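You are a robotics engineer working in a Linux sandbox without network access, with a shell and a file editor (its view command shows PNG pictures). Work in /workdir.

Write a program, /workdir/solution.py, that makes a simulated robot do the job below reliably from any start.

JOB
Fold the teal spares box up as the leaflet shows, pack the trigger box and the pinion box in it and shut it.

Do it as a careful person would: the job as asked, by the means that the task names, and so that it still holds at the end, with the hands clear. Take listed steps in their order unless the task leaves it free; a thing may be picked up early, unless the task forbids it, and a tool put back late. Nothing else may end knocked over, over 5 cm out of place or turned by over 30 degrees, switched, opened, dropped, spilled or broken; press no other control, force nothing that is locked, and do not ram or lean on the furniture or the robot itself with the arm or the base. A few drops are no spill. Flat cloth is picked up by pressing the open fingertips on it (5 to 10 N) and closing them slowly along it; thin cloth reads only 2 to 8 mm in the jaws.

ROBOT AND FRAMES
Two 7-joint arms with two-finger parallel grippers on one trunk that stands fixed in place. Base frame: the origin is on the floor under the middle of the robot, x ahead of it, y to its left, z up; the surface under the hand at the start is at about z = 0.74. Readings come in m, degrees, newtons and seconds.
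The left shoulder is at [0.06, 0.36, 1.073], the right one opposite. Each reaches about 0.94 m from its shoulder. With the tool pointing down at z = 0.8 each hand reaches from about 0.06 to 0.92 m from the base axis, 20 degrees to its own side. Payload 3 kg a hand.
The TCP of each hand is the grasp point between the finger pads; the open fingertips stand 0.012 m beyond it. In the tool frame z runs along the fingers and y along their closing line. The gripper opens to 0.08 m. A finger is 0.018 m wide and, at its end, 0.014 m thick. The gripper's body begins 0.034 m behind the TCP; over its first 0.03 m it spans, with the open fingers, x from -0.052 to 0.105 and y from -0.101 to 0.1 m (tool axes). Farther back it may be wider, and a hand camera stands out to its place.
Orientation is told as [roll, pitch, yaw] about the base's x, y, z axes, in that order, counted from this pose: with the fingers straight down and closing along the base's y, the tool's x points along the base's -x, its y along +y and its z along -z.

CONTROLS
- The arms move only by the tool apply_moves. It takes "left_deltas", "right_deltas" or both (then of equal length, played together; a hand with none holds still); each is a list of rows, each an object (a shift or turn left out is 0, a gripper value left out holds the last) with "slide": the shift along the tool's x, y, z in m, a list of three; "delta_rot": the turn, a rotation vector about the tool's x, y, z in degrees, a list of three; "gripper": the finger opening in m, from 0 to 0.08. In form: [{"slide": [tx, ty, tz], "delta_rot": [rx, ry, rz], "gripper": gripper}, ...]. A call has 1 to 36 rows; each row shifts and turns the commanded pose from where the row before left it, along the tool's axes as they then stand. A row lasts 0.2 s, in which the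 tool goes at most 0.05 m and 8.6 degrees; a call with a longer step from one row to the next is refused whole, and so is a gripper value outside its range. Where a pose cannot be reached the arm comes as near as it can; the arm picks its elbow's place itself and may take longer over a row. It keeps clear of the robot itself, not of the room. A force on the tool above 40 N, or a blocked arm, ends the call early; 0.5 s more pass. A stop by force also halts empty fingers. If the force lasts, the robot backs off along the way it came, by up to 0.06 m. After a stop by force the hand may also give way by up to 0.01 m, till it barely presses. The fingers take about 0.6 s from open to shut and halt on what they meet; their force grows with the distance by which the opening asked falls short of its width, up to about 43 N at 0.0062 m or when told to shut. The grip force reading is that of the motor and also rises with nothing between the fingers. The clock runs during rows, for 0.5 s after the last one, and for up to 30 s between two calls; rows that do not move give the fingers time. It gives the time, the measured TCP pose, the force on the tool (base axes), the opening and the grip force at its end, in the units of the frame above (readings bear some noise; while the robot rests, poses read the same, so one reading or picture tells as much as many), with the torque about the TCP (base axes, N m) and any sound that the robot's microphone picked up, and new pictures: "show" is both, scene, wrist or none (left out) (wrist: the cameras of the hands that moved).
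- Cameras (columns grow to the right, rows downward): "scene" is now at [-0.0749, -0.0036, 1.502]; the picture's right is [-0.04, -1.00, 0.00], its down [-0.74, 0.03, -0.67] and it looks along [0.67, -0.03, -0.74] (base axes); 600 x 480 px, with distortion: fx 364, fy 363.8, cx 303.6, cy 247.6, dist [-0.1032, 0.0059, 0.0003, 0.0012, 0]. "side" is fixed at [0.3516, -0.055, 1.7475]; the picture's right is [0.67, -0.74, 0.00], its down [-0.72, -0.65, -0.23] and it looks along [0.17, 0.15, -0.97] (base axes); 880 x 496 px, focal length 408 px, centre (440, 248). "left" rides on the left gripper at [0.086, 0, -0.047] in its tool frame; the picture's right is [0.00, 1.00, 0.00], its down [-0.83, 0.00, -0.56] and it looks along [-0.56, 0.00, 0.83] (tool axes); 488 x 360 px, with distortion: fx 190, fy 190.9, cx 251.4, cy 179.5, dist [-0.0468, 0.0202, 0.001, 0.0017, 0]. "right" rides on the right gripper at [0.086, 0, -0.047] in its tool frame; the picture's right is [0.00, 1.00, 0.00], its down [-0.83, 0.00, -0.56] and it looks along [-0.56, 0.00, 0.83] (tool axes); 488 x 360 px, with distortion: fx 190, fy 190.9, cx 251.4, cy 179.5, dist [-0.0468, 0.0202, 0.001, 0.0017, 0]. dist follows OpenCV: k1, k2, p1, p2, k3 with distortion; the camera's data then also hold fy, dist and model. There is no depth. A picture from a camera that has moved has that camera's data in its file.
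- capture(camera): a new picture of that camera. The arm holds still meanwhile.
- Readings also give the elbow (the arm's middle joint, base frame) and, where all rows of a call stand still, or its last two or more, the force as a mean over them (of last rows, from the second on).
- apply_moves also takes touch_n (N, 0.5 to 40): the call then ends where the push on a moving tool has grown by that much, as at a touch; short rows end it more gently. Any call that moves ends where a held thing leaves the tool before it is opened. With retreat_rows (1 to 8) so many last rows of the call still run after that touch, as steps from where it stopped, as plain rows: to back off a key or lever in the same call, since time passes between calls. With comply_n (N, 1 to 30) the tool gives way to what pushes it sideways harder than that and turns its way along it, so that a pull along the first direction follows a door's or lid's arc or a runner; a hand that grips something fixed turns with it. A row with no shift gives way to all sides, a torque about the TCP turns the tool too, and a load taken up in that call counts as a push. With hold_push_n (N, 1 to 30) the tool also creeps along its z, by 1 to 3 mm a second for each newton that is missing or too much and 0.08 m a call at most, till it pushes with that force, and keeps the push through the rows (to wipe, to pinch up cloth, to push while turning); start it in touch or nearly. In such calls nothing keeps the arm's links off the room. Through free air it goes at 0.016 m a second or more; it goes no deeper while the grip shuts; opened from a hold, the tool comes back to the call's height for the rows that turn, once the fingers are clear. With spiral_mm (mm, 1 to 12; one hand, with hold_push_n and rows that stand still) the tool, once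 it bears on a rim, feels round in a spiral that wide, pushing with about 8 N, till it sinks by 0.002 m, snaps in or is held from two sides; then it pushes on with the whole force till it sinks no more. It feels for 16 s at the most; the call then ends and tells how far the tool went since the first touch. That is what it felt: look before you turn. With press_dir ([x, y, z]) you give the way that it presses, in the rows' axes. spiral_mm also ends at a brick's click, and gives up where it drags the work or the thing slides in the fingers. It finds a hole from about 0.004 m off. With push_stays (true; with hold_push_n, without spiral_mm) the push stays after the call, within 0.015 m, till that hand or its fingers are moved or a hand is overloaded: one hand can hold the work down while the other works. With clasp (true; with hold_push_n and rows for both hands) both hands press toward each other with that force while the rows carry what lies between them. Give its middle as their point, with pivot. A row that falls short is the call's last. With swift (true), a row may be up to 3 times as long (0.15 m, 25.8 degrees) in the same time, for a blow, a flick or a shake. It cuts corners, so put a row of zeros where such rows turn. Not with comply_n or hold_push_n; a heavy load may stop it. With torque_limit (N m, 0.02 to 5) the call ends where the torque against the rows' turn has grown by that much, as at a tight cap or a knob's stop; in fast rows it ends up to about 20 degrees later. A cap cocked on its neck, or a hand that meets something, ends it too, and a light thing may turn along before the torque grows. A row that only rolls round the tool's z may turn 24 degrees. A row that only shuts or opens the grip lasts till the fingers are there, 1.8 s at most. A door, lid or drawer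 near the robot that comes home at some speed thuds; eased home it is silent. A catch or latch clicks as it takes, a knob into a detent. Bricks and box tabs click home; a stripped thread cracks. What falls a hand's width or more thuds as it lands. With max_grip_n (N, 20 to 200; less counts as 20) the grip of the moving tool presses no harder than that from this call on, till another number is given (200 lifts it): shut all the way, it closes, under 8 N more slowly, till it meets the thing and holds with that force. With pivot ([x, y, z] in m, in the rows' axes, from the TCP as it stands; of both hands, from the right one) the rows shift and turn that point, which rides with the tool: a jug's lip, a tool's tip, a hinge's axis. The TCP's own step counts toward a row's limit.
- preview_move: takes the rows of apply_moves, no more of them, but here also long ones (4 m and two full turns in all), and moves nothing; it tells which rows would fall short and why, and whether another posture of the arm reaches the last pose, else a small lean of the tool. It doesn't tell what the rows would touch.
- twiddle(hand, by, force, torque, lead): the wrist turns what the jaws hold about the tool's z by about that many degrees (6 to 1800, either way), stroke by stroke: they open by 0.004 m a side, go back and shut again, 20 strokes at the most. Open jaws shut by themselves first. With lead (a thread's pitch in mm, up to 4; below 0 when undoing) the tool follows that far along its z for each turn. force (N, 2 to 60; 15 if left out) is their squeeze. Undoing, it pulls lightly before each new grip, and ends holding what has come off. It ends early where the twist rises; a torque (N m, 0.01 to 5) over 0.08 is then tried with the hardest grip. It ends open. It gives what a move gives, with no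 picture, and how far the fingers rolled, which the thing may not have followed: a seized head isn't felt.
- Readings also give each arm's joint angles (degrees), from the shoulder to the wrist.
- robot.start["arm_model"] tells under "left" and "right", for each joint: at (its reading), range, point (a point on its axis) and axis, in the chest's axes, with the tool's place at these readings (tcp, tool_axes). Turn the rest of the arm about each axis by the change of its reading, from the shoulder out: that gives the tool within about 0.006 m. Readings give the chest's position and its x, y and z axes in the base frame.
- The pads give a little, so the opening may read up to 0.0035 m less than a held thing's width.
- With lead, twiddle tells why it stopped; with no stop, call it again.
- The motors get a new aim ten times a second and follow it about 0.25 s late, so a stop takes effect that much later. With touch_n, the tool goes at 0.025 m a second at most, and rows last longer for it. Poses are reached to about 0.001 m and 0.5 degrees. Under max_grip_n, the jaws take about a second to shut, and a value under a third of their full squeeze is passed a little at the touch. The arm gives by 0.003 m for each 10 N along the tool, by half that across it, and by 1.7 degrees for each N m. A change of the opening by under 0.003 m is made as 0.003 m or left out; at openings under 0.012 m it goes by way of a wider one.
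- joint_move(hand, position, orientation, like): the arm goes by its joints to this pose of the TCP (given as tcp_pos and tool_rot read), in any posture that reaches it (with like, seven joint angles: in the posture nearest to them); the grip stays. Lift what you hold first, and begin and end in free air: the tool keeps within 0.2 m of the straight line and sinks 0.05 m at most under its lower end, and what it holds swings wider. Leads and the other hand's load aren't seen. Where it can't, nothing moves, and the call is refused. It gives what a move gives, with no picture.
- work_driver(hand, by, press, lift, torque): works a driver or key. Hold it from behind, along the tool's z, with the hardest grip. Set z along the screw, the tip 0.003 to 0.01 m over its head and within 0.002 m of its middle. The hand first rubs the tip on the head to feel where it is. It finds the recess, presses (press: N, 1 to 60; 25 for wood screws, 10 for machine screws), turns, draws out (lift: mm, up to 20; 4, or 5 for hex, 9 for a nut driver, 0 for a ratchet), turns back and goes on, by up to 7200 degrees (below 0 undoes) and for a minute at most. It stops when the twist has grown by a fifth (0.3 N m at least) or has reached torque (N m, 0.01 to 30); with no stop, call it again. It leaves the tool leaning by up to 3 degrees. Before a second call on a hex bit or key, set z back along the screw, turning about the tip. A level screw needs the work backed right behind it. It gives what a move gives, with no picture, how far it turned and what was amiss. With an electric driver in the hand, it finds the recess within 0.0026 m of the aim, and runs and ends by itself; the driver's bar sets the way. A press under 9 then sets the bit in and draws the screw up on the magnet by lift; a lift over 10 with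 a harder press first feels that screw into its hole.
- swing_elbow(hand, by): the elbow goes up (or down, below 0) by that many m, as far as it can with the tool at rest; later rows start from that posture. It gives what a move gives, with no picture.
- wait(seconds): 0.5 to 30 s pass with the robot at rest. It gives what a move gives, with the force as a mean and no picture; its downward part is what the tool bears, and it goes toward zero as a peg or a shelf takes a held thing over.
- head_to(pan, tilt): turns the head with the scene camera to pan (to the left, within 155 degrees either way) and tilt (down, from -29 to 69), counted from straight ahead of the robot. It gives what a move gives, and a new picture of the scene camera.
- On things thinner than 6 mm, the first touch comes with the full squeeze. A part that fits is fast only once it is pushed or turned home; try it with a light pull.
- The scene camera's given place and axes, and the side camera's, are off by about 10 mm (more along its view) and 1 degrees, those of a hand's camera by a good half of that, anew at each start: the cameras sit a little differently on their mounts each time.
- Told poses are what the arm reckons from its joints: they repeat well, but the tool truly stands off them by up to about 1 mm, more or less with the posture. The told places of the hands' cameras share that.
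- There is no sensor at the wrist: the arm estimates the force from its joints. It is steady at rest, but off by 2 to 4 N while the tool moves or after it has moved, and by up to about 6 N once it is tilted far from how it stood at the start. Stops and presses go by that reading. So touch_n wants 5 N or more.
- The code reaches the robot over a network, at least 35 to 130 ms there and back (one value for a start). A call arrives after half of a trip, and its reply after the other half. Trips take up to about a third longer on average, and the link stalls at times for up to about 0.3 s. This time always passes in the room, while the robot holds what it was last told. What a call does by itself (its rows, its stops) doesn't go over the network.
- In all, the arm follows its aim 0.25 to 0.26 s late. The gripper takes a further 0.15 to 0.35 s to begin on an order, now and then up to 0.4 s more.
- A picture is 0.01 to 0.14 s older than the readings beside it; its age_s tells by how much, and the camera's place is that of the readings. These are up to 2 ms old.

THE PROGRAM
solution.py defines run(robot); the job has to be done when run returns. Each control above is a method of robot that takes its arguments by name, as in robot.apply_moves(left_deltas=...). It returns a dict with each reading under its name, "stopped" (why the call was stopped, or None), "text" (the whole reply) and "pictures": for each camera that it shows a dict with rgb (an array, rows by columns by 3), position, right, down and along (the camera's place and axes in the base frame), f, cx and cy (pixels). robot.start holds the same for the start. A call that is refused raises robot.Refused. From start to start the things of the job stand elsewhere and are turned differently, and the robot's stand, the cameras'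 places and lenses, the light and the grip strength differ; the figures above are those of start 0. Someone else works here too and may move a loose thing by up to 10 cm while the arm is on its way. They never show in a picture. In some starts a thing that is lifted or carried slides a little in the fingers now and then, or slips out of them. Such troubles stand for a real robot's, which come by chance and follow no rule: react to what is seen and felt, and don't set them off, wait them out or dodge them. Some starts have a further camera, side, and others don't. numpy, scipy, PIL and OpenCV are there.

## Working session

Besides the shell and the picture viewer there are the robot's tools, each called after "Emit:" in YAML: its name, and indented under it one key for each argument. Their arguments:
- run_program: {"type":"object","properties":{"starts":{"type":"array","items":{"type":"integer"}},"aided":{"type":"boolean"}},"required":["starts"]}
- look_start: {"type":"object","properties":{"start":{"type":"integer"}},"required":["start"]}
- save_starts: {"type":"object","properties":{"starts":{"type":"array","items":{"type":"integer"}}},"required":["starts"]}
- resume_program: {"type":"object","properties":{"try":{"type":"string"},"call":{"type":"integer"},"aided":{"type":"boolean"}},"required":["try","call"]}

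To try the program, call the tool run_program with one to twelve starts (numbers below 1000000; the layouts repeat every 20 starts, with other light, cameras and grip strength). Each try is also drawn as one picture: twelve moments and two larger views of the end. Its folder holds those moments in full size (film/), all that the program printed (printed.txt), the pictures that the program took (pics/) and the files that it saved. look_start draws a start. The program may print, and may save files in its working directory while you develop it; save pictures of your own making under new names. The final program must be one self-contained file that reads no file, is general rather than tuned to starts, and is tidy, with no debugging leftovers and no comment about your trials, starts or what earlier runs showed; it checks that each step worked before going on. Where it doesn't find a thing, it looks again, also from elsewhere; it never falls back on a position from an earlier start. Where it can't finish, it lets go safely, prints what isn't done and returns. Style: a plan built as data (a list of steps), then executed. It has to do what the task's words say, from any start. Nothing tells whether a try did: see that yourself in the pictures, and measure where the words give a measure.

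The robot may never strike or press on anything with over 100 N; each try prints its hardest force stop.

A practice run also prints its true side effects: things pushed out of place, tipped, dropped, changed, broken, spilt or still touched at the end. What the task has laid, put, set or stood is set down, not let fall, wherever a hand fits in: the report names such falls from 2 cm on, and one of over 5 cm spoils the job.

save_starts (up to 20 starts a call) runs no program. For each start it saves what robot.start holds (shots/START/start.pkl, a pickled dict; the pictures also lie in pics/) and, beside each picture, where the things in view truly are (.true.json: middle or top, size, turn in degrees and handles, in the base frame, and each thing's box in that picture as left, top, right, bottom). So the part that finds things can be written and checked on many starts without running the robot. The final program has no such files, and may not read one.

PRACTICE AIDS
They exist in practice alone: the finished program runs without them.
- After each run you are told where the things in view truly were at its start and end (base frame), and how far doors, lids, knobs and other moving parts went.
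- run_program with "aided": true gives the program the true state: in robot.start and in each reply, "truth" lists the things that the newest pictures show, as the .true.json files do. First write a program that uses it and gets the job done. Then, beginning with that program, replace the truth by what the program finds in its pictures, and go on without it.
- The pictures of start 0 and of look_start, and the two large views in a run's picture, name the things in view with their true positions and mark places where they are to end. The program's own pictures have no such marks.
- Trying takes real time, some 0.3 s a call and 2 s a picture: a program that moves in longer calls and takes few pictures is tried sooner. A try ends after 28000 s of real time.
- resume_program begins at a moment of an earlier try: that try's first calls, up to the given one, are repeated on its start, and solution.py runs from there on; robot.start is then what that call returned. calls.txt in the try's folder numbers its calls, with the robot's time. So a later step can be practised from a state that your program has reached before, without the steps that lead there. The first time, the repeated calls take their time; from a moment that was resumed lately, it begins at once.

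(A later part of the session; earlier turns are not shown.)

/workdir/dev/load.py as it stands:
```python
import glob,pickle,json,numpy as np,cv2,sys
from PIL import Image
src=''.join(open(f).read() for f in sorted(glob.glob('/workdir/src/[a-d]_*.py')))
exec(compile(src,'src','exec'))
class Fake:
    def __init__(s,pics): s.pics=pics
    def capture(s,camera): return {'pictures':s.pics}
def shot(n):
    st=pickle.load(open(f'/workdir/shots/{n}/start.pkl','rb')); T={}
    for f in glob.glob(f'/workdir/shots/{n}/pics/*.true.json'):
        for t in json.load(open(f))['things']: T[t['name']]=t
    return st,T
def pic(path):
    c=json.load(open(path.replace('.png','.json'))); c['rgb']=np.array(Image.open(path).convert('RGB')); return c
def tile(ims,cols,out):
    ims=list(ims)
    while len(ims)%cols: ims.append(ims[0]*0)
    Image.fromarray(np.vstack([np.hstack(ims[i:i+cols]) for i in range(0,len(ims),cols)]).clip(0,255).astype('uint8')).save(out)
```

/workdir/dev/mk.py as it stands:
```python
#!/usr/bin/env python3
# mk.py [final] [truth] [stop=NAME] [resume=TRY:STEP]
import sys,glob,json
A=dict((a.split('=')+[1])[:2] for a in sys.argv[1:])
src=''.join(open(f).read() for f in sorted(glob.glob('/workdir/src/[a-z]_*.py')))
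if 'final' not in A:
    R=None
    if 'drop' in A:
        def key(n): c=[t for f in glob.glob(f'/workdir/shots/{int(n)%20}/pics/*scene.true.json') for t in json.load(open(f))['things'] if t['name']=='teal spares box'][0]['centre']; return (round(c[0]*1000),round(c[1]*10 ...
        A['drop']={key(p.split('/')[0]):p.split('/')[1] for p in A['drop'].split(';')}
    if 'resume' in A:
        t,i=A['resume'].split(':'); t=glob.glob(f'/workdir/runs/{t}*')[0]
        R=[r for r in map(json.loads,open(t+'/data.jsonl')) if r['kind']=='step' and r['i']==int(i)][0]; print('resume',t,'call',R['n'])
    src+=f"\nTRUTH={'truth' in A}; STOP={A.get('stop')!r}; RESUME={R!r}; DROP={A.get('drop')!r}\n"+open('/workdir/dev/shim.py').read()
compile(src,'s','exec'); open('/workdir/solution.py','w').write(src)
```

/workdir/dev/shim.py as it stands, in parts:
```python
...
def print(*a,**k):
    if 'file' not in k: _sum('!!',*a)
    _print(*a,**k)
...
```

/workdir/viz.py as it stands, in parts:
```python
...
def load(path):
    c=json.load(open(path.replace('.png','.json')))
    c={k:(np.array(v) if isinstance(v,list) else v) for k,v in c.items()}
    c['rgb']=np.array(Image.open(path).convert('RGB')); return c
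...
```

Emit:
run_program:
  starts: [22,23,24,25,26]
  aided: true

```text
start 22: the program ran to its end; ended at 799 s after 477 calls; force stops 0; side effects: trigger box was let fall 4 cm into its place; picture: runs/074_start22/film.png
truly, at the start (base frame, m): teal spares box middle [0.487, 0.17, 0.741], turned 28.0 degrees; trigger box middle [0.577, -0.062, 0.754], turned -75.0 degrees; teal spares box inside top [0.486, 0.171, 0.743], turned 28.0 degrees; pinion box middle [0.424, -0.129, 0.756], turned -20.0 degrees; box leaflet middle [0.794, 0.222, 0.873], turned -79.0 degrees; teal spares box right back ear middle [0.539, 0.315, 0.741], turned to 0.0 degrees (shut 90.0, open 0.0); teal spares box right side middle [0.588, 0.223, 0.741], turned to 0.0 degrees (shut 90.0, open 0.0); teal spares box inner wall middle [0.56, 0.032, 0.741], turned to 0.0 degrees (shut 90.0, open 0.0); teal spares box wall top middle [0.548, 0.055, 0.741], turned to -0.0 degrees (shut 90.0, open 0.0); teal spares box left front ear middle [0.436, 0.022, 0.741], turned to -0.0 degrees (shut 90.0, open 0.0); teal spares box right lid wing middle [0.482, 0.401, 0.741], turned to 0.0 degrees (shut 90.0, open 0.0); teal spares box front wall middle [0.536, 0.078, 0.741], turned to -0.0 degrees (shut 90.0, open 0.0); teal spares box back wall middle [0.438, 0.262, 0.741], turned to -0.0 degrees (shut 90.0, open 0.0); teal spares box right front ear middle [0.638, 0.129, 0.741], turned to -0.0 degrees (shut 90.0, open 0.0); teal spares box lid middle [0.392, 0.349, 0.741], turned to 0.0 degrees (shut 90.0, open 0.0); teal spares box left side middle [0.386, 0.116, 0.741], turned to 0.0 degrees (shut 90.0, open 0.0)
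truly, at the end (base frame, m): teal spares box middle [0.51, 0.081, 0.741], turned 8.0 degrees; trigger box middle [0.557, 0.053, 0.777], turned -103.0 degrees; teal spares box inside top [0.509, 0.082, 0.743], turned 8.0 degrees; pinion box middle [0.423, -0.21, 0.756], turned 7.0 degrees; teal spares box lid flap middle [0.487, 0.241, 0.927], turned to 65.6 degrees (shut 90.0, open 0.0); teal spares box lid middle [0.49, 0.223, 0.843], turned to 21.9 degrees (shut 90.0, open 0.0); teal spares box left lid wing middle [0.405, 0.197, 0.853], turned to 90.2 degrees (shut 90.0, open 0.0); teal spares box right lid wing middle [0.577, 0.221, 0.853], turned to 93.8 degrees (shut 90.0, open 0.0); red gasket middle [0.556, -0.541, 0.751], turned -81.0 degrees; teal spares box back wall middle [0.496, 0.177, 0.757], turned to 44.7 degrees (shut 90.0, open 0.0); teal spares box left back ear middle [0.433, 0.15, 0.764], turned to 86.4 degrees (shut 90.0, open 0.0); teal spares box right back ear middle [0.564, 0.169, 0.764], turned to 85.5 degrees (shut 90.0, open 0.0); teal spacer ring middle [0.71, -0.517, 0.744], turned -87.0 degrees; brass ring gear middle [0.579, -0.686, 0.745], turned -91.0 degrees; box leaflet middle [0.794, 0.222, 0.873], turned -79.0 degrees
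truly, parts that move: teal spares box right back ear turns from 90 (shut) to 0 (open) degrees: 0 at the start, -45.6 to 142.7 on the way, 85.5 at the end; teal spares box right side turns from 90 (shut) to 0 (open) degrees: 0 at the start, 0 to 150.9 on the way, 89.1 at the end; teal spares box inner wall turns from 90 (shut) to 0 (open) degrees: 0 at the start, 0 to 108.5 on the way, 89.6 at the end; teal spares box wall top turns from 90 (shut) to 0 (open) degrees: -0 at the start, -0 to 98 on the way, 89.5 at the end; teal spares box left front ear turns from 90 (shut) to 0 (open) degrees: -0 at the start, -49 to 144.7 on the way, 89.6 at the end; teal spares box right lid wing turns from 90 (shut) to 0 (open) degrees: 0 at the start, 0 to 158.6 on the way, 93.8 at the end; teal spares box front wall turns from 90 (shut) to 0 (open) degrees: -0 at the start, -0.1 to 90.8 on the way, 89.3 at the end; teal spares box back wall turns from 90 (shut) to 0 (open) degrees: -0 at the start, -0.1 to 90.6 on the way, 44.7 at the end
pack the trigger box: the trigger box slipped out of the jaws
pack the trigger box: the trigger box slipped out of the jaws
pack the trigger box: the trigger box is not where it was seen
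pack the trigger box: the trigger box is not where it was seen
Could not pack the trigger box: the trigger box is not where it was seen
Not done: pack the trigger box, pack the pinion box, shut the lid, press the lid level

start 23: the program ran to its end; ended at 792 s after 476 calls; force stops 0; side effects: trigger box was let fall 4 cm into its place; picture: runs/074_start23/film.png
truly, at the start (base frame, m): teal spares box middle [0.487, 0.151, 0.741], turned 34.0 degrees; trigger box middle [0.748, -0.103, 0.754], turned -35.0 degrees; teal spares box inside top [0.486, 0.152, 0.743], turned 34.0 degrees; pinion box middle [0.63, -0.184, 0.756], turned 55.0 degrees; teal spares box right side middle [0.582, 0.214, 0.741], turned to 0.0 degrees (shut 90.0, open 0.0); box leaflet middle [0.859, 0.208, 0.873], turned -75.0 degrees; teal spares box right back ear middle [0.525, 0.3, 0.741], turned to 0.0 degrees (shut 90.0, open 0.0); teal spares box right front ear middle [0.641, 0.125, 0.741], turned to -0.0 degrees (shut 90.0, open 0.0); teal spares box inner wall middle [0.573, 0.021, 0.741], turned to 0.0 degrees (shut 90.0, open 0.0); teal spares box back wall middle [0.429, 0.238, 0.741], turned to -0.0 degrees (shut 90.0, open 0.0); teal spares box front wall middle [0.545, 0.064, 0.741], turned to -0.0 degrees (shut 90.0, open 0.0); teal spares box right lid wing middle [0.46, 0.38, 0.741], turned to 0.0 degrees (shut 90.0, open 0.0); teal spares box wall top middle [0.559, 0.042, 0.741], turned to -0.0 degrees (shut 90.0, open 0.0); teal spares box left front ear middle [0.451, -0.001, 0.741], turned to -0.0 degrees (shut 90.0, open 0.0); teal spares box lid middle [0.375, 0.32, 0.741], turned to -0.0 degrees (shut 90.0, open 0.0); teal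 spares box left side middle [0.392, 0.088, 0.741], turned to 0.0 degrees (shut 90.0, open 0.0)
truly, at the end (base frame, m): teal spares box middle [0.514, 0.086, 0.741], turned 9.0 degrees; trigger box middle [0.6, -0.017, 0.779], turned 59.0 degrees; teal spares box inside top [0.514, 0.088, 0.743], turned 9.0 degrees; pinion box middle [0.63, -0.184, 0.756], turned 55.0 degrees; teal spares box lid flap middle [0.487, 0.252, 0.925], turned to 64.6 degrees (shut 90.0, open 0.0); teal spares box lid middle [0.49, 0.231, 0.842], turned to 20.8 degrees (shut 90.0, open 0.0); teal spares box left lid wing middle [0.409, 0.203, 0.852], turned to 98.0 degrees (shut 90.0, open 0.0); teal spares box right lid wing middle [0.578, 0.231, 0.852], turned to 90.8 degrees (shut 90.0, open 0.0); red gasket middle [0.606, -0.541, 0.751], turned -81.0 degrees; teal spares box back wall middle [0.498, 0.183, 0.757], turned to 43.6 degrees (shut 90.0, open 0.0); teal spares box left back ear middle [0.436, 0.154, 0.764], turned to 86.1 degrees (shut 90.0, open 0.0); teal spares box right back ear middle [0.567, 0.176, 0.764], turned to 85.3 degrees (shut 90.0, open 0.0); brass ring gear middle [0.629, -0.686, 0.745], turned -91.0 degrees; teal spacer ring middle [0.759, -0.518, 0.744], turned -87.0 degrees; teal spares box left side middle [0.424, 0.071, 0.764], turned to 89.9 degrees (shut 90.0, open 0.0)
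truly, parts that move: teal spares box right side turns from 90 (shut) to 0 (open) degrees: 0 at the start, 0 to 148.8 on the way, 89.1 at the end; teal spares box right back ear turns from 90 (shut) to 0 (open) degrees: 0 at the start, -37.1 to 142.3 on the way, 85.3 at the end; teal spares box right front ear turns from 90 (shut) to 0 (open) degrees: -0 at the start, -37.2 to 139.9 on the way, 89.6 at the end; teal spares box inner wall turns from 90 (shut) to 0 (open) degrees: 0 at the start, 0 to 109.5 on the way, 89.9 at the end; teal spares box back wall turns from 90 (shut) to 0 (open) degrees: -0 at the start, -0.1 to 89.8 on the way, 43.6 at the end; teal spares box front wall turns from 90 (shut) to 0 (open) degrees: -0 at the start, -0.1 to 90.8 on the way, 89.4 at the end; teal spares box right lid wing turns from 90 (shut) to 0 (open) degrees: 0 at the start, 0 to 153.4 on the way, 90.8 at the end; teal spares box wall top turns from 90 (shut) to 0 (open) degrees: -0 at the start, -0 to 98 on the way, 89.2 at the end
pack the trigger box: the trigger box slipped out of the jaws
pack the trigger box: the trigger box is not where it was seen
pack the trigger box: the trigger box is not where it was seen
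pack the trigger box: the trigger box is not where it was seen
Could not pack the trigger box: the trigger box is not where it was seen
Not done: pack the trigger box, pack the pinion box, shut the lid, press the lid level

start 24: the program ran to its end; ended at 768 s after 464 calls; force stops 1, the hardest at 40 N; side effects: none; picture: runs/074_start24/film.png
truly, at the start (base frame, m): teal spares box middle [0.438, 0.151, 0.741], turned -6.0 degrees; trigger box middle [0.652, -0.145, 0.754], turned 145.0 degrees; teal spares box inside top [0.438, 0.153, 0.743], turned -6.0 degrees; pinion box middle [0.555, -0.101, 0.756], turned 27.0 degrees; teal spares box right back ear middle [0.562, 0.242, 0.741], turned to 0.0 degrees (shut 90.0, open 0.0); box leaflet middle [0.773, 0.304, 0.873], turned -70.0 degrees; teal spares box right lid wing middle [0.564, 0.345, 0.741], turned to 0.0 degrees (shut 90.0, open 0.0); teal spares box right side middle [0.551, 0.139, 0.741], turned to 0.0 degrees (shut 90.0, open 0.0); teal spares box back wall middle [0.449, 0.255, 0.741], turned to -0.0 degrees (shut 90.0, open 0.0); teal spares box lid middle [0.46, 0.353, 0.741], turned to 0.0 degrees (shut 90.0, open 0.0); teal spares box right front ear middle [0.539, 0.032, 0.741], turned to -0.0 degrees (shut 90.0, open 0.0); teal spares box lid flap middle [0.47, 0.447, 0.741], turned to 0.0 degrees (shut 90.0, open 0.0); teal spares box left back ear middle [0.336, 0.267, 0.741], turned to 0.0 degrees (shut 90.0, open 0.0); teal spares box left lid wing middle [0.357, 0.368, 0.741], turned to 0.0 degrees (shut 90.0, open 0.0); teal spares box front wall middle [0.426, 0.047, 0.741], turned to -0.0 degrees (shut 90.0, open 0.0); teal spares box left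 side middle [0.324, 0.164, 0.741], turned to 0.0 degrees (shut 90.0, open 0.0)
truly, at the end (base frame, m): teal spares box middle [0.5, 0.083, 0.741], turned 10.0 degrees; trigger box middle [0.568, -0.032, 0.777], turned 44.0 degrees; teal spares box inside top [0.499, 0.084, 0.743], turned 10.0 degrees; pinion box middle [0.551, -0.19, 0.756], turned 9.0 degrees; teal spares box lid flap middle [0.471, 0.244, 0.927], turned to 65.3 degrees (shut 90.0, open 0.0); teal spares box lid middle [0.475, 0.225, 0.843], turned to 21.6 degrees (shut 90.0, open 0.0); teal spares box right lid wing middle [0.563, 0.226, 0.853], turned to 90.3 degrees (shut 90.0, open 0.0); teal spares box left lid wing middle [0.392, 0.196, 0.853], turned to 90.6 degrees (shut 90.0, open 0.0); red gasket middle [0.556, -0.541, 0.751], turned -81.0 degrees; teal spares box back wall middle [0.483, 0.179, 0.757], turned to 44.5 degrees (shut 90.0, open 0.0); teal spares box right back ear middle [0.551, 0.173, 0.764], turned to 85.5 degrees (shut 90.0, open 0.0); teal spares box left back ear middle [0.421, 0.149, 0.764], turned to 87.0 degrees (shut 90.0, open 0.0); box leaflet middle [0.773, 0.304, 0.873], turned -70.0 degrees; teal spacer ring middle [0.71, -0.517, 0.744], turned -87.0 degrees; brass ring gear middle [0.579, -0.686, 0.745], turned -91.0 degrees; teal spares box right side middle [0.59, 0.099, 0.764], turned to 89.2 degrees (shut 90.0, open 0.0)
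truly, parts that move: teal spares box right back ear turns from 90 (shut) to 0 (open) degrees: 0 at the start, -37.6 to 140.5 on the way, 85.5 at the end; teal spares box right lid wing turns from 90 (shut) to 0 (open) degrees: 0 at the start, 0 to 153 on the way, 90.3 at the end; teal spares box right side turns from 90 (shut) to 0 (open) degrees: 0 at the start, 0 to 148.9 on the way, 89.2 at the end; teal spares box back wall turns from 90 (shut) to 0 (open) degrees: -0 at the start, -0.1 to 90.5 on the way, 44.5 at the end; teal spares box lid turns from 90 (shut) to 0 (open) degrees: 0 at the start, -0.2 to 88.5 on the way, 21.6 at the end; teal spares box right front ear turns from 90 (shut) to 0 (open) degrees: -0 at the start, -37.6 to 140.8 on the way, 89.6 at the end; teal spares box lid flap turns from 90 (shut) to 0 (open) degrees: 0 at the start, 0 to 112.2 on the way, 65.3 at the end; teal spares box left back ear turns from 90 (shut) to 0 (open) degrees: 0 at the start, -49.6 to 148.7 on the way, 87 at the end
fold the flap: stopped in row 8 (left hand): the force on the tool passed its limit at 40 N (the readings are from after the stop); the commanded pose is now the measured one
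pack the trigger box: the trigger box slipped out of the jaws
pack the trigger box: the fingers met something on their way down to the trigger box
pack the trigger box: the fingers met something on their way down to the trigger box
pack the trigger box: the fingers met something on their way down to the trigger box
Could not pack the trigger box: the fingers met something on their way down to the trigger box
Not done: pack the trigger box, pack the pinion box, shut the lid, press the lid level

start 25: the program ran to its end; ended at 760 s after 463 calls; force stops 1, the hardest at 40 N; side effects: trigger box was let fall 3 cm into its place; picture: runs/074_start25/film.png
truly, at the start (base frame, m): teal spares box middle [0.45, 0.083, 0.741], turned -6.0 degrees; trigger box middle [0.538, -0.16, 0.754], turned 42.0 degrees; teal spares box inside top [0.45, 0.085, 0.743], turned -6.0 degrees; pinion box middle [0.618, -0.225, 0.756], turned 93.0 degrees; box leaflet middle [0.797, 0.249, 0.873], turned -79.0 degrees; teal spares box right back ear middle [0.574, 0.175, 0.741], turned to 0.0 degrees (shut 90.0, open 0.0); teal spares box right lid wing middle [0.575, 0.278, 0.741], turned to 0.0 degrees (shut 90.0, open 0.0); teal spares box right side middle [0.563, 0.072, 0.741], turned to 0.0 degrees (shut 90.0, open 0.0); teal spares box back wall middle [0.461, 0.187, 0.741], turned to -0.0 degrees (shut 90.0, open 0.0); teal spares box right front ear middle [0.552, -0.035, 0.741], turned to -0.0 degrees (shut 90.0, open 0.0); teal spares box lid middle [0.471, 0.286, 0.741], turned to 0.0 degrees (shut 90.0, open 0.0); teal spacer ring middle [0.71, -0.517, 0.744], turned -87.0 degrees; teal spares box inner wall middle [0.434, -0.071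, 0.741], turned to 0.0 degrees (shut 90.0, open 0.0); red gasket middle [0.556, -0.541, 0.751], turned -81.0 degrees; teal spares box wall top middle [0.436, -0.046, 0.741], turned to -0.0 degrees (shut 90.0, open 0.0); teal spares box lid flap middle [0.481, 0.38, 0.741], turned to 0.0 degrees (shut 90.0, open 0.0)
truly, at the end (base frame, m): teal spares box middle [0.511, 0.089, 0.741], turned 9.0 degrees; trigger box middle [0.514, 0.052, 0.78], turned -80.0 degrees; teal spares box inside top [0.51, 0.091, 0.743], turned 9.0 degrees; pinion box middle [0.618, -0.225, 0.756], turned 93.0 degrees; teal spares box lid flap middle [0.485, 0.252, 0.926], turned to 64.9 degrees (shut 90.0, open 0.0); teal spares box lid middle [0.488, 0.232, 0.843], turned to 21.4 degrees (shut 90.0, open 0.0); teal spares box left lid wing middle [0.404, 0.204, 0.853], turned to 89.9 degrees (shut 90.0, open 0.0); teal spares box right lid wing middle [0.576, 0.232, 0.853], turned to 90.7 degrees (shut 90.0, open 0.0); red gasket middle [0.556, -0.541, 0.751], turned -81.0 degrees; teal spares box back wall middle [0.495, 0.186, 0.757], turned to 44.4 degrees (shut 90.0, open 0.0); teal spares box left back ear middle [0.433, 0.157, 0.764], turned to 87.0 degrees (shut 90.0, open 0.0); teal spares box right back ear middle [0.564, 0.179, 0.764], turned to 85.4 degrees (shut 90.0, open 0.0); teal spacer ring middle [0.71, -0.517, 0.744], turned -87.0 degrees; brass ring gear middle [0.579, -0.686, 0.745], turned -91.0 degrees; box leaflet middle [0.797, 0.249, 0.873], turned -79.0 degrees; teal spares box left side middle [0.42, 0.075, 0.764], turned to 89.1 degrees (shut 90.0, open 0.0)
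truly, parts that move: teal spares box right back ear turns from 90 (shut) to 0 (open) degrees: 0 at the start, -38.4 to 140.1 on the way, 85.4 at the end; teal spares box right lid wing turns from 90 (shut) to 0 (open) degrees: 0 at the start, 0 to 153.2 on the way, 90.7 at the end; teal spares box right side turns from 90 (shut) to 0 (open) degrees: 0 at the start, 0 to 149.1 on the way, 89.1 at the end; teal spares box back wall turns from 90 (shut) to 0 (open) degrees: -0 at the start, -0 to 90.5 on the way, 44.4 at the end; teal spares box right front ear turns from 90 (shut) to 0 (open) degrees: -0 at the start, -38.4 to 139.7 on the way, 89.6 at the end; teal spares box lid turns from 90 (shut) to 0 (open) degrees: 0 at the start, -0.2 to 87.4 on the way, 21.4 at the end; teal spares box inner wall turns from 90 (shut) to 0 (open) degrees: 0 at the start, 0 to 108.8 on the way, 90.1 at the end; teal spares box wall top turns from 90 (shut) to 0 (open) degrees: -0 at the start, -0 to 97.5 on the way, 89 at the end
make room: the trigger box is not in the jaws
roll the inner wall over: stopped in row 2 (left hand): the force on the tool passed its limit at 40 N (the readings are from after the stop); the commanded pose is now the measured one
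pack the trigger box: the trigger box slipped out of the jaws
pack the trigger box: the fingers met something on their way down to the trigger box
pack the trigger box: the fingers met something on their way down to the trigger box
pack the trigger box: the fingers met something on their way down to the trigger box
Could not pack the trigger box: the fingers met something on their way down to the trigger box
Not done: pack the trigger box, pack the pinion box, shut the lid, press the lid level

start 26: the program ran to its end; ended at 754 s after 463 calls; force stops 1, the hardest at 46 N; side effects: none; picture: runs/074_start26/film.png
truly, at the start (base frame, m): teal spares box middle [0.479, 0.028, 0.741], turned 12.0 degrees; trigger box middle [0.502, -0.266, 0.754], turned 10.0 degrees; teal spares box inside top [0.479, 0.03, 0.743], turned 12.0 degrees; pinion box middle [0.54, -0.185, 0.756], turned 118.0 degrees; teal spares box back wall middle [0.458, 0.13, 0.741], turned to -0.0 degrees (shut 90.0, open 0.0); teal spares box right back ear middle [0.569, 0.153, 0.741], turned to 0.0 degrees (shut 90.0, open 0.0); teal spares box lid middle [0.437, 0.227, 0.741], turned to 0.0 degrees (shut 90.0, open 0.0); teal spares box right lid wing middle [0.539, 0.251, 0.741], turned to 0.0 degrees (shut 90.0, open 0.0); teal spares box right side middle [0.591, 0.051, 0.741], turned to 0.0 degrees (shut 90.0, open 0.0); teal spares box left back ear middle [0.346, 0.106, 0.741], turned to 0.0 degrees (shut 90.0, open 0.0); teal spares box left lid wing middle [0.335, 0.209, 0.741], turned to 0.0 degrees (shut 90.0, open 0.0); teal spares box left side middle [0.367, 0.005, 0.741], turned to 0.0 degrees (shut 90.0, open 0.0); teal spares box lid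 flap middle [0.418, 0.32, 0.741], turned to 0.0 degrees (shut 90.0, open 0.0); teal spares box front wall middle [0.5, -0.074, 0.741], turned to -0.0 degrees (shut 90.0, open 0.0); teal spares box right front ear middle [0.612, -0.053, 0.741], turned to -0.0 degrees (shut 90.0, open 0.0); teal spares box wall top middle [0.506, -0.099, 0.741], turned to -0.0 degrees (shut 90.0, open 0.0)
truly, at the end (base frame, m): teal spares box middle [0.459, 0.082, 0.741], turned 11.0 degrees; trigger box middle [0.487, 0.042, 0.782], turned 55.0 degrees; teal spares box inside top [0.459, 0.083, 0.743], turned 11.0 degrees; pinion box middle [0.631, -0.221, 0.756], turned 10.0 degrees; teal spares box lid flap middle [0.427, 0.25, 0.923], turned to 65.3 degrees (shut 90.0, open 0.0); teal spares box right lid wing middle [0.518, 0.23, 0.851], turned to 94.5 degrees (shut 90.0, open 0.0); teal spares box lid middle [0.431, 0.228, 0.841], turned to 21.2 degrees (shut 90.0, open 0.0); teal spares box left lid wing middle [0.349, 0.198, 0.851], turned to 93.3 degrees (shut 90.0, open 0.0); red gasket middle [0.556, -0.591, 0.751], turned -81.0 degrees; teal spares box back wall middle [0.441, 0.178, 0.757], turned to 42.5 degrees (shut 90.0, open 0.0); teal spares box right back ear middle [0.509, 0.173, 0.764], turned to 85.2 degrees (shut 90.0, open 0.0); teal spares box left back ear middle [0.379, 0.148, 0.764], turned to 85.9 degrees (shut 90.0, open 0.0); teal spacer ring middle [0.71, -0.567, 0.744], turned -87.0 degrees; teal spares box right side middle [0.549, 0.099, 0.764], turned to 89.2 degrees (shut 90.0, open 0.0); brass ring gear middle [0.579, -0.736, 0.745], turned -91.0 degrees
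truly, parts that move: teal spares box back wall turns from 90 (shut) to 0 (open) degrees: -0 at the start, -0.1 to 88.9 on the way, 42.5 at the end; teal spares box right back ear turns from 90 (shut) to 0 (open) degrees: 0 at the start, -45.6 to 141.5 on the way, 85.2 at the end; teal spares box lid turns from 90 (shut) to 0 (open) degrees: 0 at the start, -0.2 to 87.8 on the way, 21.2 at the end; teal spares box right lid wing turns from 90 (shut) to 0 (open) degrees: 0 at the start, 0 to 159.9 on the way, 94.5 at the end; teal spares box right side turns from 90 (shut) to 0 (open) degrees: 0 at the start, 0 to 150.9 on the way, 89.2 at the end; teal spares box left back ear turns from 90 (shut) to 0 (open) degrees: 0 at the start, -49.4 to 147.1 on the way, 85.9 at the end; teal spares box left lid wing turns from 90 (shut) to 0 (open) degrees: 0 at the start, 0 to 157.7 on the way, 93.3 at the end; teal spares box left side turns from 90 (shut) to 0 (open) degrees: 0 at the start, 0 to 151.8 on the way, 89.8 at the end
pack the trigger box: the trigger box slipped out of the jaws
pack the trigger box: the trigger box is not where it was seen
pack the trigger box: the trigger box is not where it was seen
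pack the trigger box: stopped in row 7 (right hand): the force on the tool passed its limit at 46 N (the readings are from after the stop); the commanded pose is now the measured one
Could not pack the trigger box: stopped in row 7 (right hand): the force on the tool passed its limit at 46 N (the readings are from after the stop); the commanded pose is now the measured one
Not done: pack the trigger box, pack the pinion box, shut the lid, press the lid level
```

```bash
cd /workdir
grep -h DROP runs/074_*/sum.txt; python3 - <<'E'
exec(open('dev/load.py').read())
ims=[]
for d in sorted(glob.glob('runs/074_*')):
    R=[json.loads(l) for l in open(d+'/data.jsonl')]
    P=sorted(glob.glob(d+'/pics/*.png'))
    its=[r for r in R if r['kind']=='item' and r['camera']=='right' and r['true'] and r['true'].get('tilt')]
    print(d,len(P),[(r['k0']) for r in its][:8],its[0]['true'])
    k=its[0]['k0']; print(P[k-3:k+2])
    ims.append([cv2.resize(pic(P[k])['rgb'],(488,360)),cv2.resize(pic(P[k+1])['rgb'][130:330,170:440],(488,360))])
tile([a for a,b in ims]+[ims[0][1]],3,'pics/t.png')
E
```

```text
DROP ['-135'] t(40 -136 -137 14)t0 p(-126 -276 -1 16)t0
DROP ['-40'] t(42 -34 -112 37)t39 p(-126 -276 -1 16)t0
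DROP ['-110'] t(70 -114 49 39)t40 p(72 -283 46 16)t0
DROP ['-90'] t(49 -121 75 37)t90 p(7 -274 -0 16)t0
DROP ['-72'] t(-3 -37 -89 40)t90 p(56 -330 84 16)t0
DROP ['-55'] t(26 -45 71 41)t45 p(112 -330 -1 16)t0
runs/074_start22 104 [81, 83, 84, 85, 86, 90, 92, 93] {'name': 'trigger box', 'centre': [0.557, 0.053, 0.777], 'size': [0.075, 0.045, 0.028], 'yaw': -103.0, 'tilt': 38, 'foot_top_z': [0.743, 0.812]}
['runs/074_start22/pics/444_right.png', 'runs/074_start22/pics/446_right.png', 'runs/074_start22/pics/447_scene.png', 'runs/074_start22/pics/450_right.png', 'runs/074_start22/pics/464_scene.png']
runs/074_start23 115 [71, 73, 75, 77, 79, 84, 86, 88] {'name': 'trigger box', 'centre': [0.6, -0.017, 0.779], 'size': [0.075, 0.045, 0.028], 'yaw': 59.0, 'tilt': 39, 'foot_top_z': [0.74, 0.817]}
['runs/074_start23/pics/406_left.png', 'runs/074_start23/pics/407_right.png', 'runs/074_start23/pics/408_scene.png', 'runs/074_start23/pics/411_right.png', 'runs/074_start23/pics/425_scene.png']
runs/074_start24 101 [78, 80, 84, 86, 90, 92, 96] {'name': 'trigger box', 'centre': [0.568, -0.032, 0.777], 'size': [0.075, 0.045, 0.028], 'yaw': 84.0, 'tilt': 90, 'foot_top_z': [0.74, 0.815]}
['runs/074_start24/pics/437_left.png', 'runs/074_start24/pics/438_right.png', 'runs/074_start24/pics/439_scene.png', 'runs/074_start24/pics/442_right.png', 'runs/074_start24/pics/456_scene.png']
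runs/074_start25 103 [80, 82, 86, 88, 92, 94, 98] {'name': 'trigger box', 'centre': [0.513, 0.055, 0.78], 'size': [0.075, 0.045, 0.028], 'yaw': -80.0, 'tilt': 90, 'foot_top_z': [0.743, 0.818]}
['runs/074_start25/pics/434_left.png', 'runs/074_start25/pics/435_right.png', 'runs/074_start25/pics/436_scene.png', 'runs/074_start25/pics/439_right.png', 'runs/074_start25/pics/453_scene.png']
runs/074_start26 108 [71, 73, 75, 77, 79, 84, 86, 88] {'name': 'trigger box', 'centre': [0.495, 0.044, 0.78], 'size': [0.075, 0.045, 0.028], 'yaw': 83.0, 'tilt': 48, 'foot_top_z': [0.743, 0.817]}
['runs/074_start26/pics/405_left.png', 'runs/074_start26/pics/406_right.png', 'runs/074_start26/pics/407_scene.png', 'runs/074_start26/pics/410_right.png', 'runs/074_start26/pics/424_scene.png']
```

View /workdir/pics/t.png

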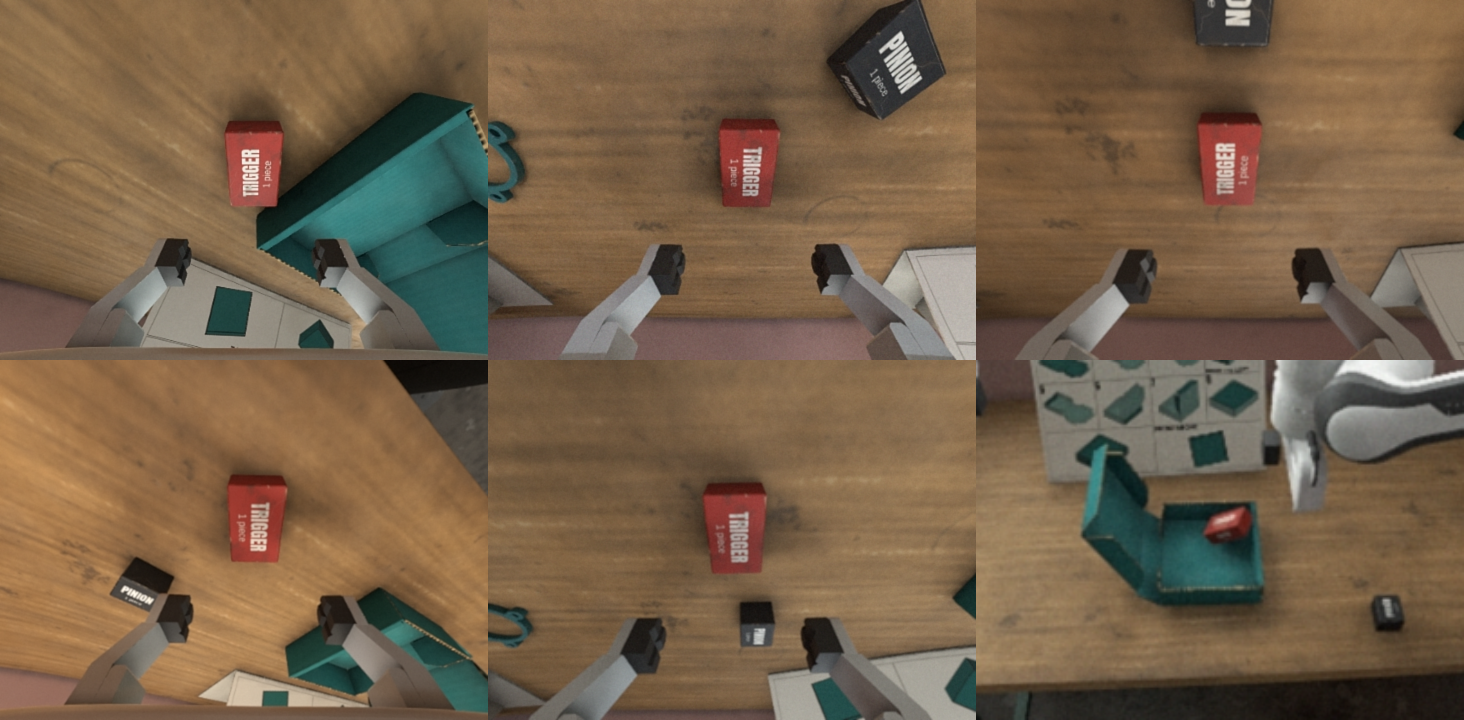

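```bash
cd /workdir && cat dev/t6.py | head -30; cat dev/t1.py | head -30; ls runs/074_start22/pics | head -5; tail -c 600 runs/074_start22/pics/450_right.json; ls runs/074_start22/pics | grep true | head -3
```

```text
exec(open('dev/load.py').read())
import time
def records(d,kind): return [r for r in map(json.loads,open(d+'/data.jsonl')) if r['kind']==kind]
def eyes_for(d,r):
    fs=sorted(f for f in glob.glob(d+'/pics/*.png')); off=len(fs)-max(x.get('k1',0) for x in map(json.loads,open(d+'/data.jsonl')))
    fs=[f for f in fs if not f.split('/')[-1].startswith('000_')]
    e=Eyes(Fake({f.split('_')[-1][:-4]:pic(f) for f in fs[r['k0']:r['k1']]})); e.bench=r['bench']; e.mounts.update({c:np.array(m) for c,m in r['mounts'].items()})
    e.box=np.array(r['box']) if r.get('box') else None; e.angles.update(r.get('angles',{})); return e
if __name__=='__main__':
  for d,sel in (('runs/069_start2',[-2]),('runs/068_start17',None),('runs/069_start0',None)):
    R=records(d,'follow')
    for i,r in enumerate(R):
        if sel and i-len(R) not in sel: continue
        if not sel and np.hypot(*(np.array(r['box'])-r['tbox'])[:2])<20: continue
        for lost in (False,True):
            e=eyes_for(d,r); t=time.time(); ok=e.follow_box(r['creases'],lost)
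            print(d,i,lost,ok,np.round(relative(e.box,np.array(r['tbox'])),1),{n:(round(e.angles[n]),r['tang'].get(n)) for n in r['creases']},f'{time.time()-t:.1f}s')
from load import *
import time
ims=[]
for n in range(20):
    st,T=shot(n); e=Eyes(Fake(st['pictures'])); t0=time.time()
    ok=e.search_box(); b=T['teal spares box']
    o=f"{n} {ok} err {np.round(e.box-vec(b['centre'][0]*1000,b['centre'][1]*1000,b['yaw']),0)} ag {e.agreement([e.view('scene')]):.2f} {time.time()-t0:.1f}s"
    for k in ITEMS:
        it=e.find_item(k); t=T[k]
        o+=f" | {k[:3]} "+(f"{np.round(it.spot[:2]-vec(*t['centre'][:2])*1000)} {wrap(it.spot[2]-t['yaw'],180):.0f} {it.size[2]}" if it else 'None')
    c=e.clearance(ITEMS); v=e.view('scene'); top=sample(v.rgb,v.project(GRID)); wp=e.choose_work_place(); o+=f' {wp}'
    top[(c<0)]*=.3; top[np.abs(c)<5]=(255,255,0); cv2.polylines(top,[np.round(v.shadow(placed([(-168,-205,0),(188,-205,0),(188,345,0),(-168,345,0)],wp))).astype(np.int32)],True,(255,0,255)); ims.append(top[::-1,::-1])
    print(o,f'{time.time()-t0:.1f}s')
tile(ims,4,'/workdir/pics/c.png')
000_left.json
000_left.png
000_right.json
000_right.png
000_scene.json
{"position": [0.5141, -0.1171, 0.8996], "right": [-0.7726, 0.635, 0.001], "down": [0.5259, 0.6389, 0.5614], "along": [0.3558, 0.4343, -0.8275], "f": 190.0, "cx": 251.4, "cy": 179.5, "fy": 190.9, "dist": [-0.0468, 0.0202, 0.001, 0.0017, 0], "model": "radial", "age_s": 0.035}
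```

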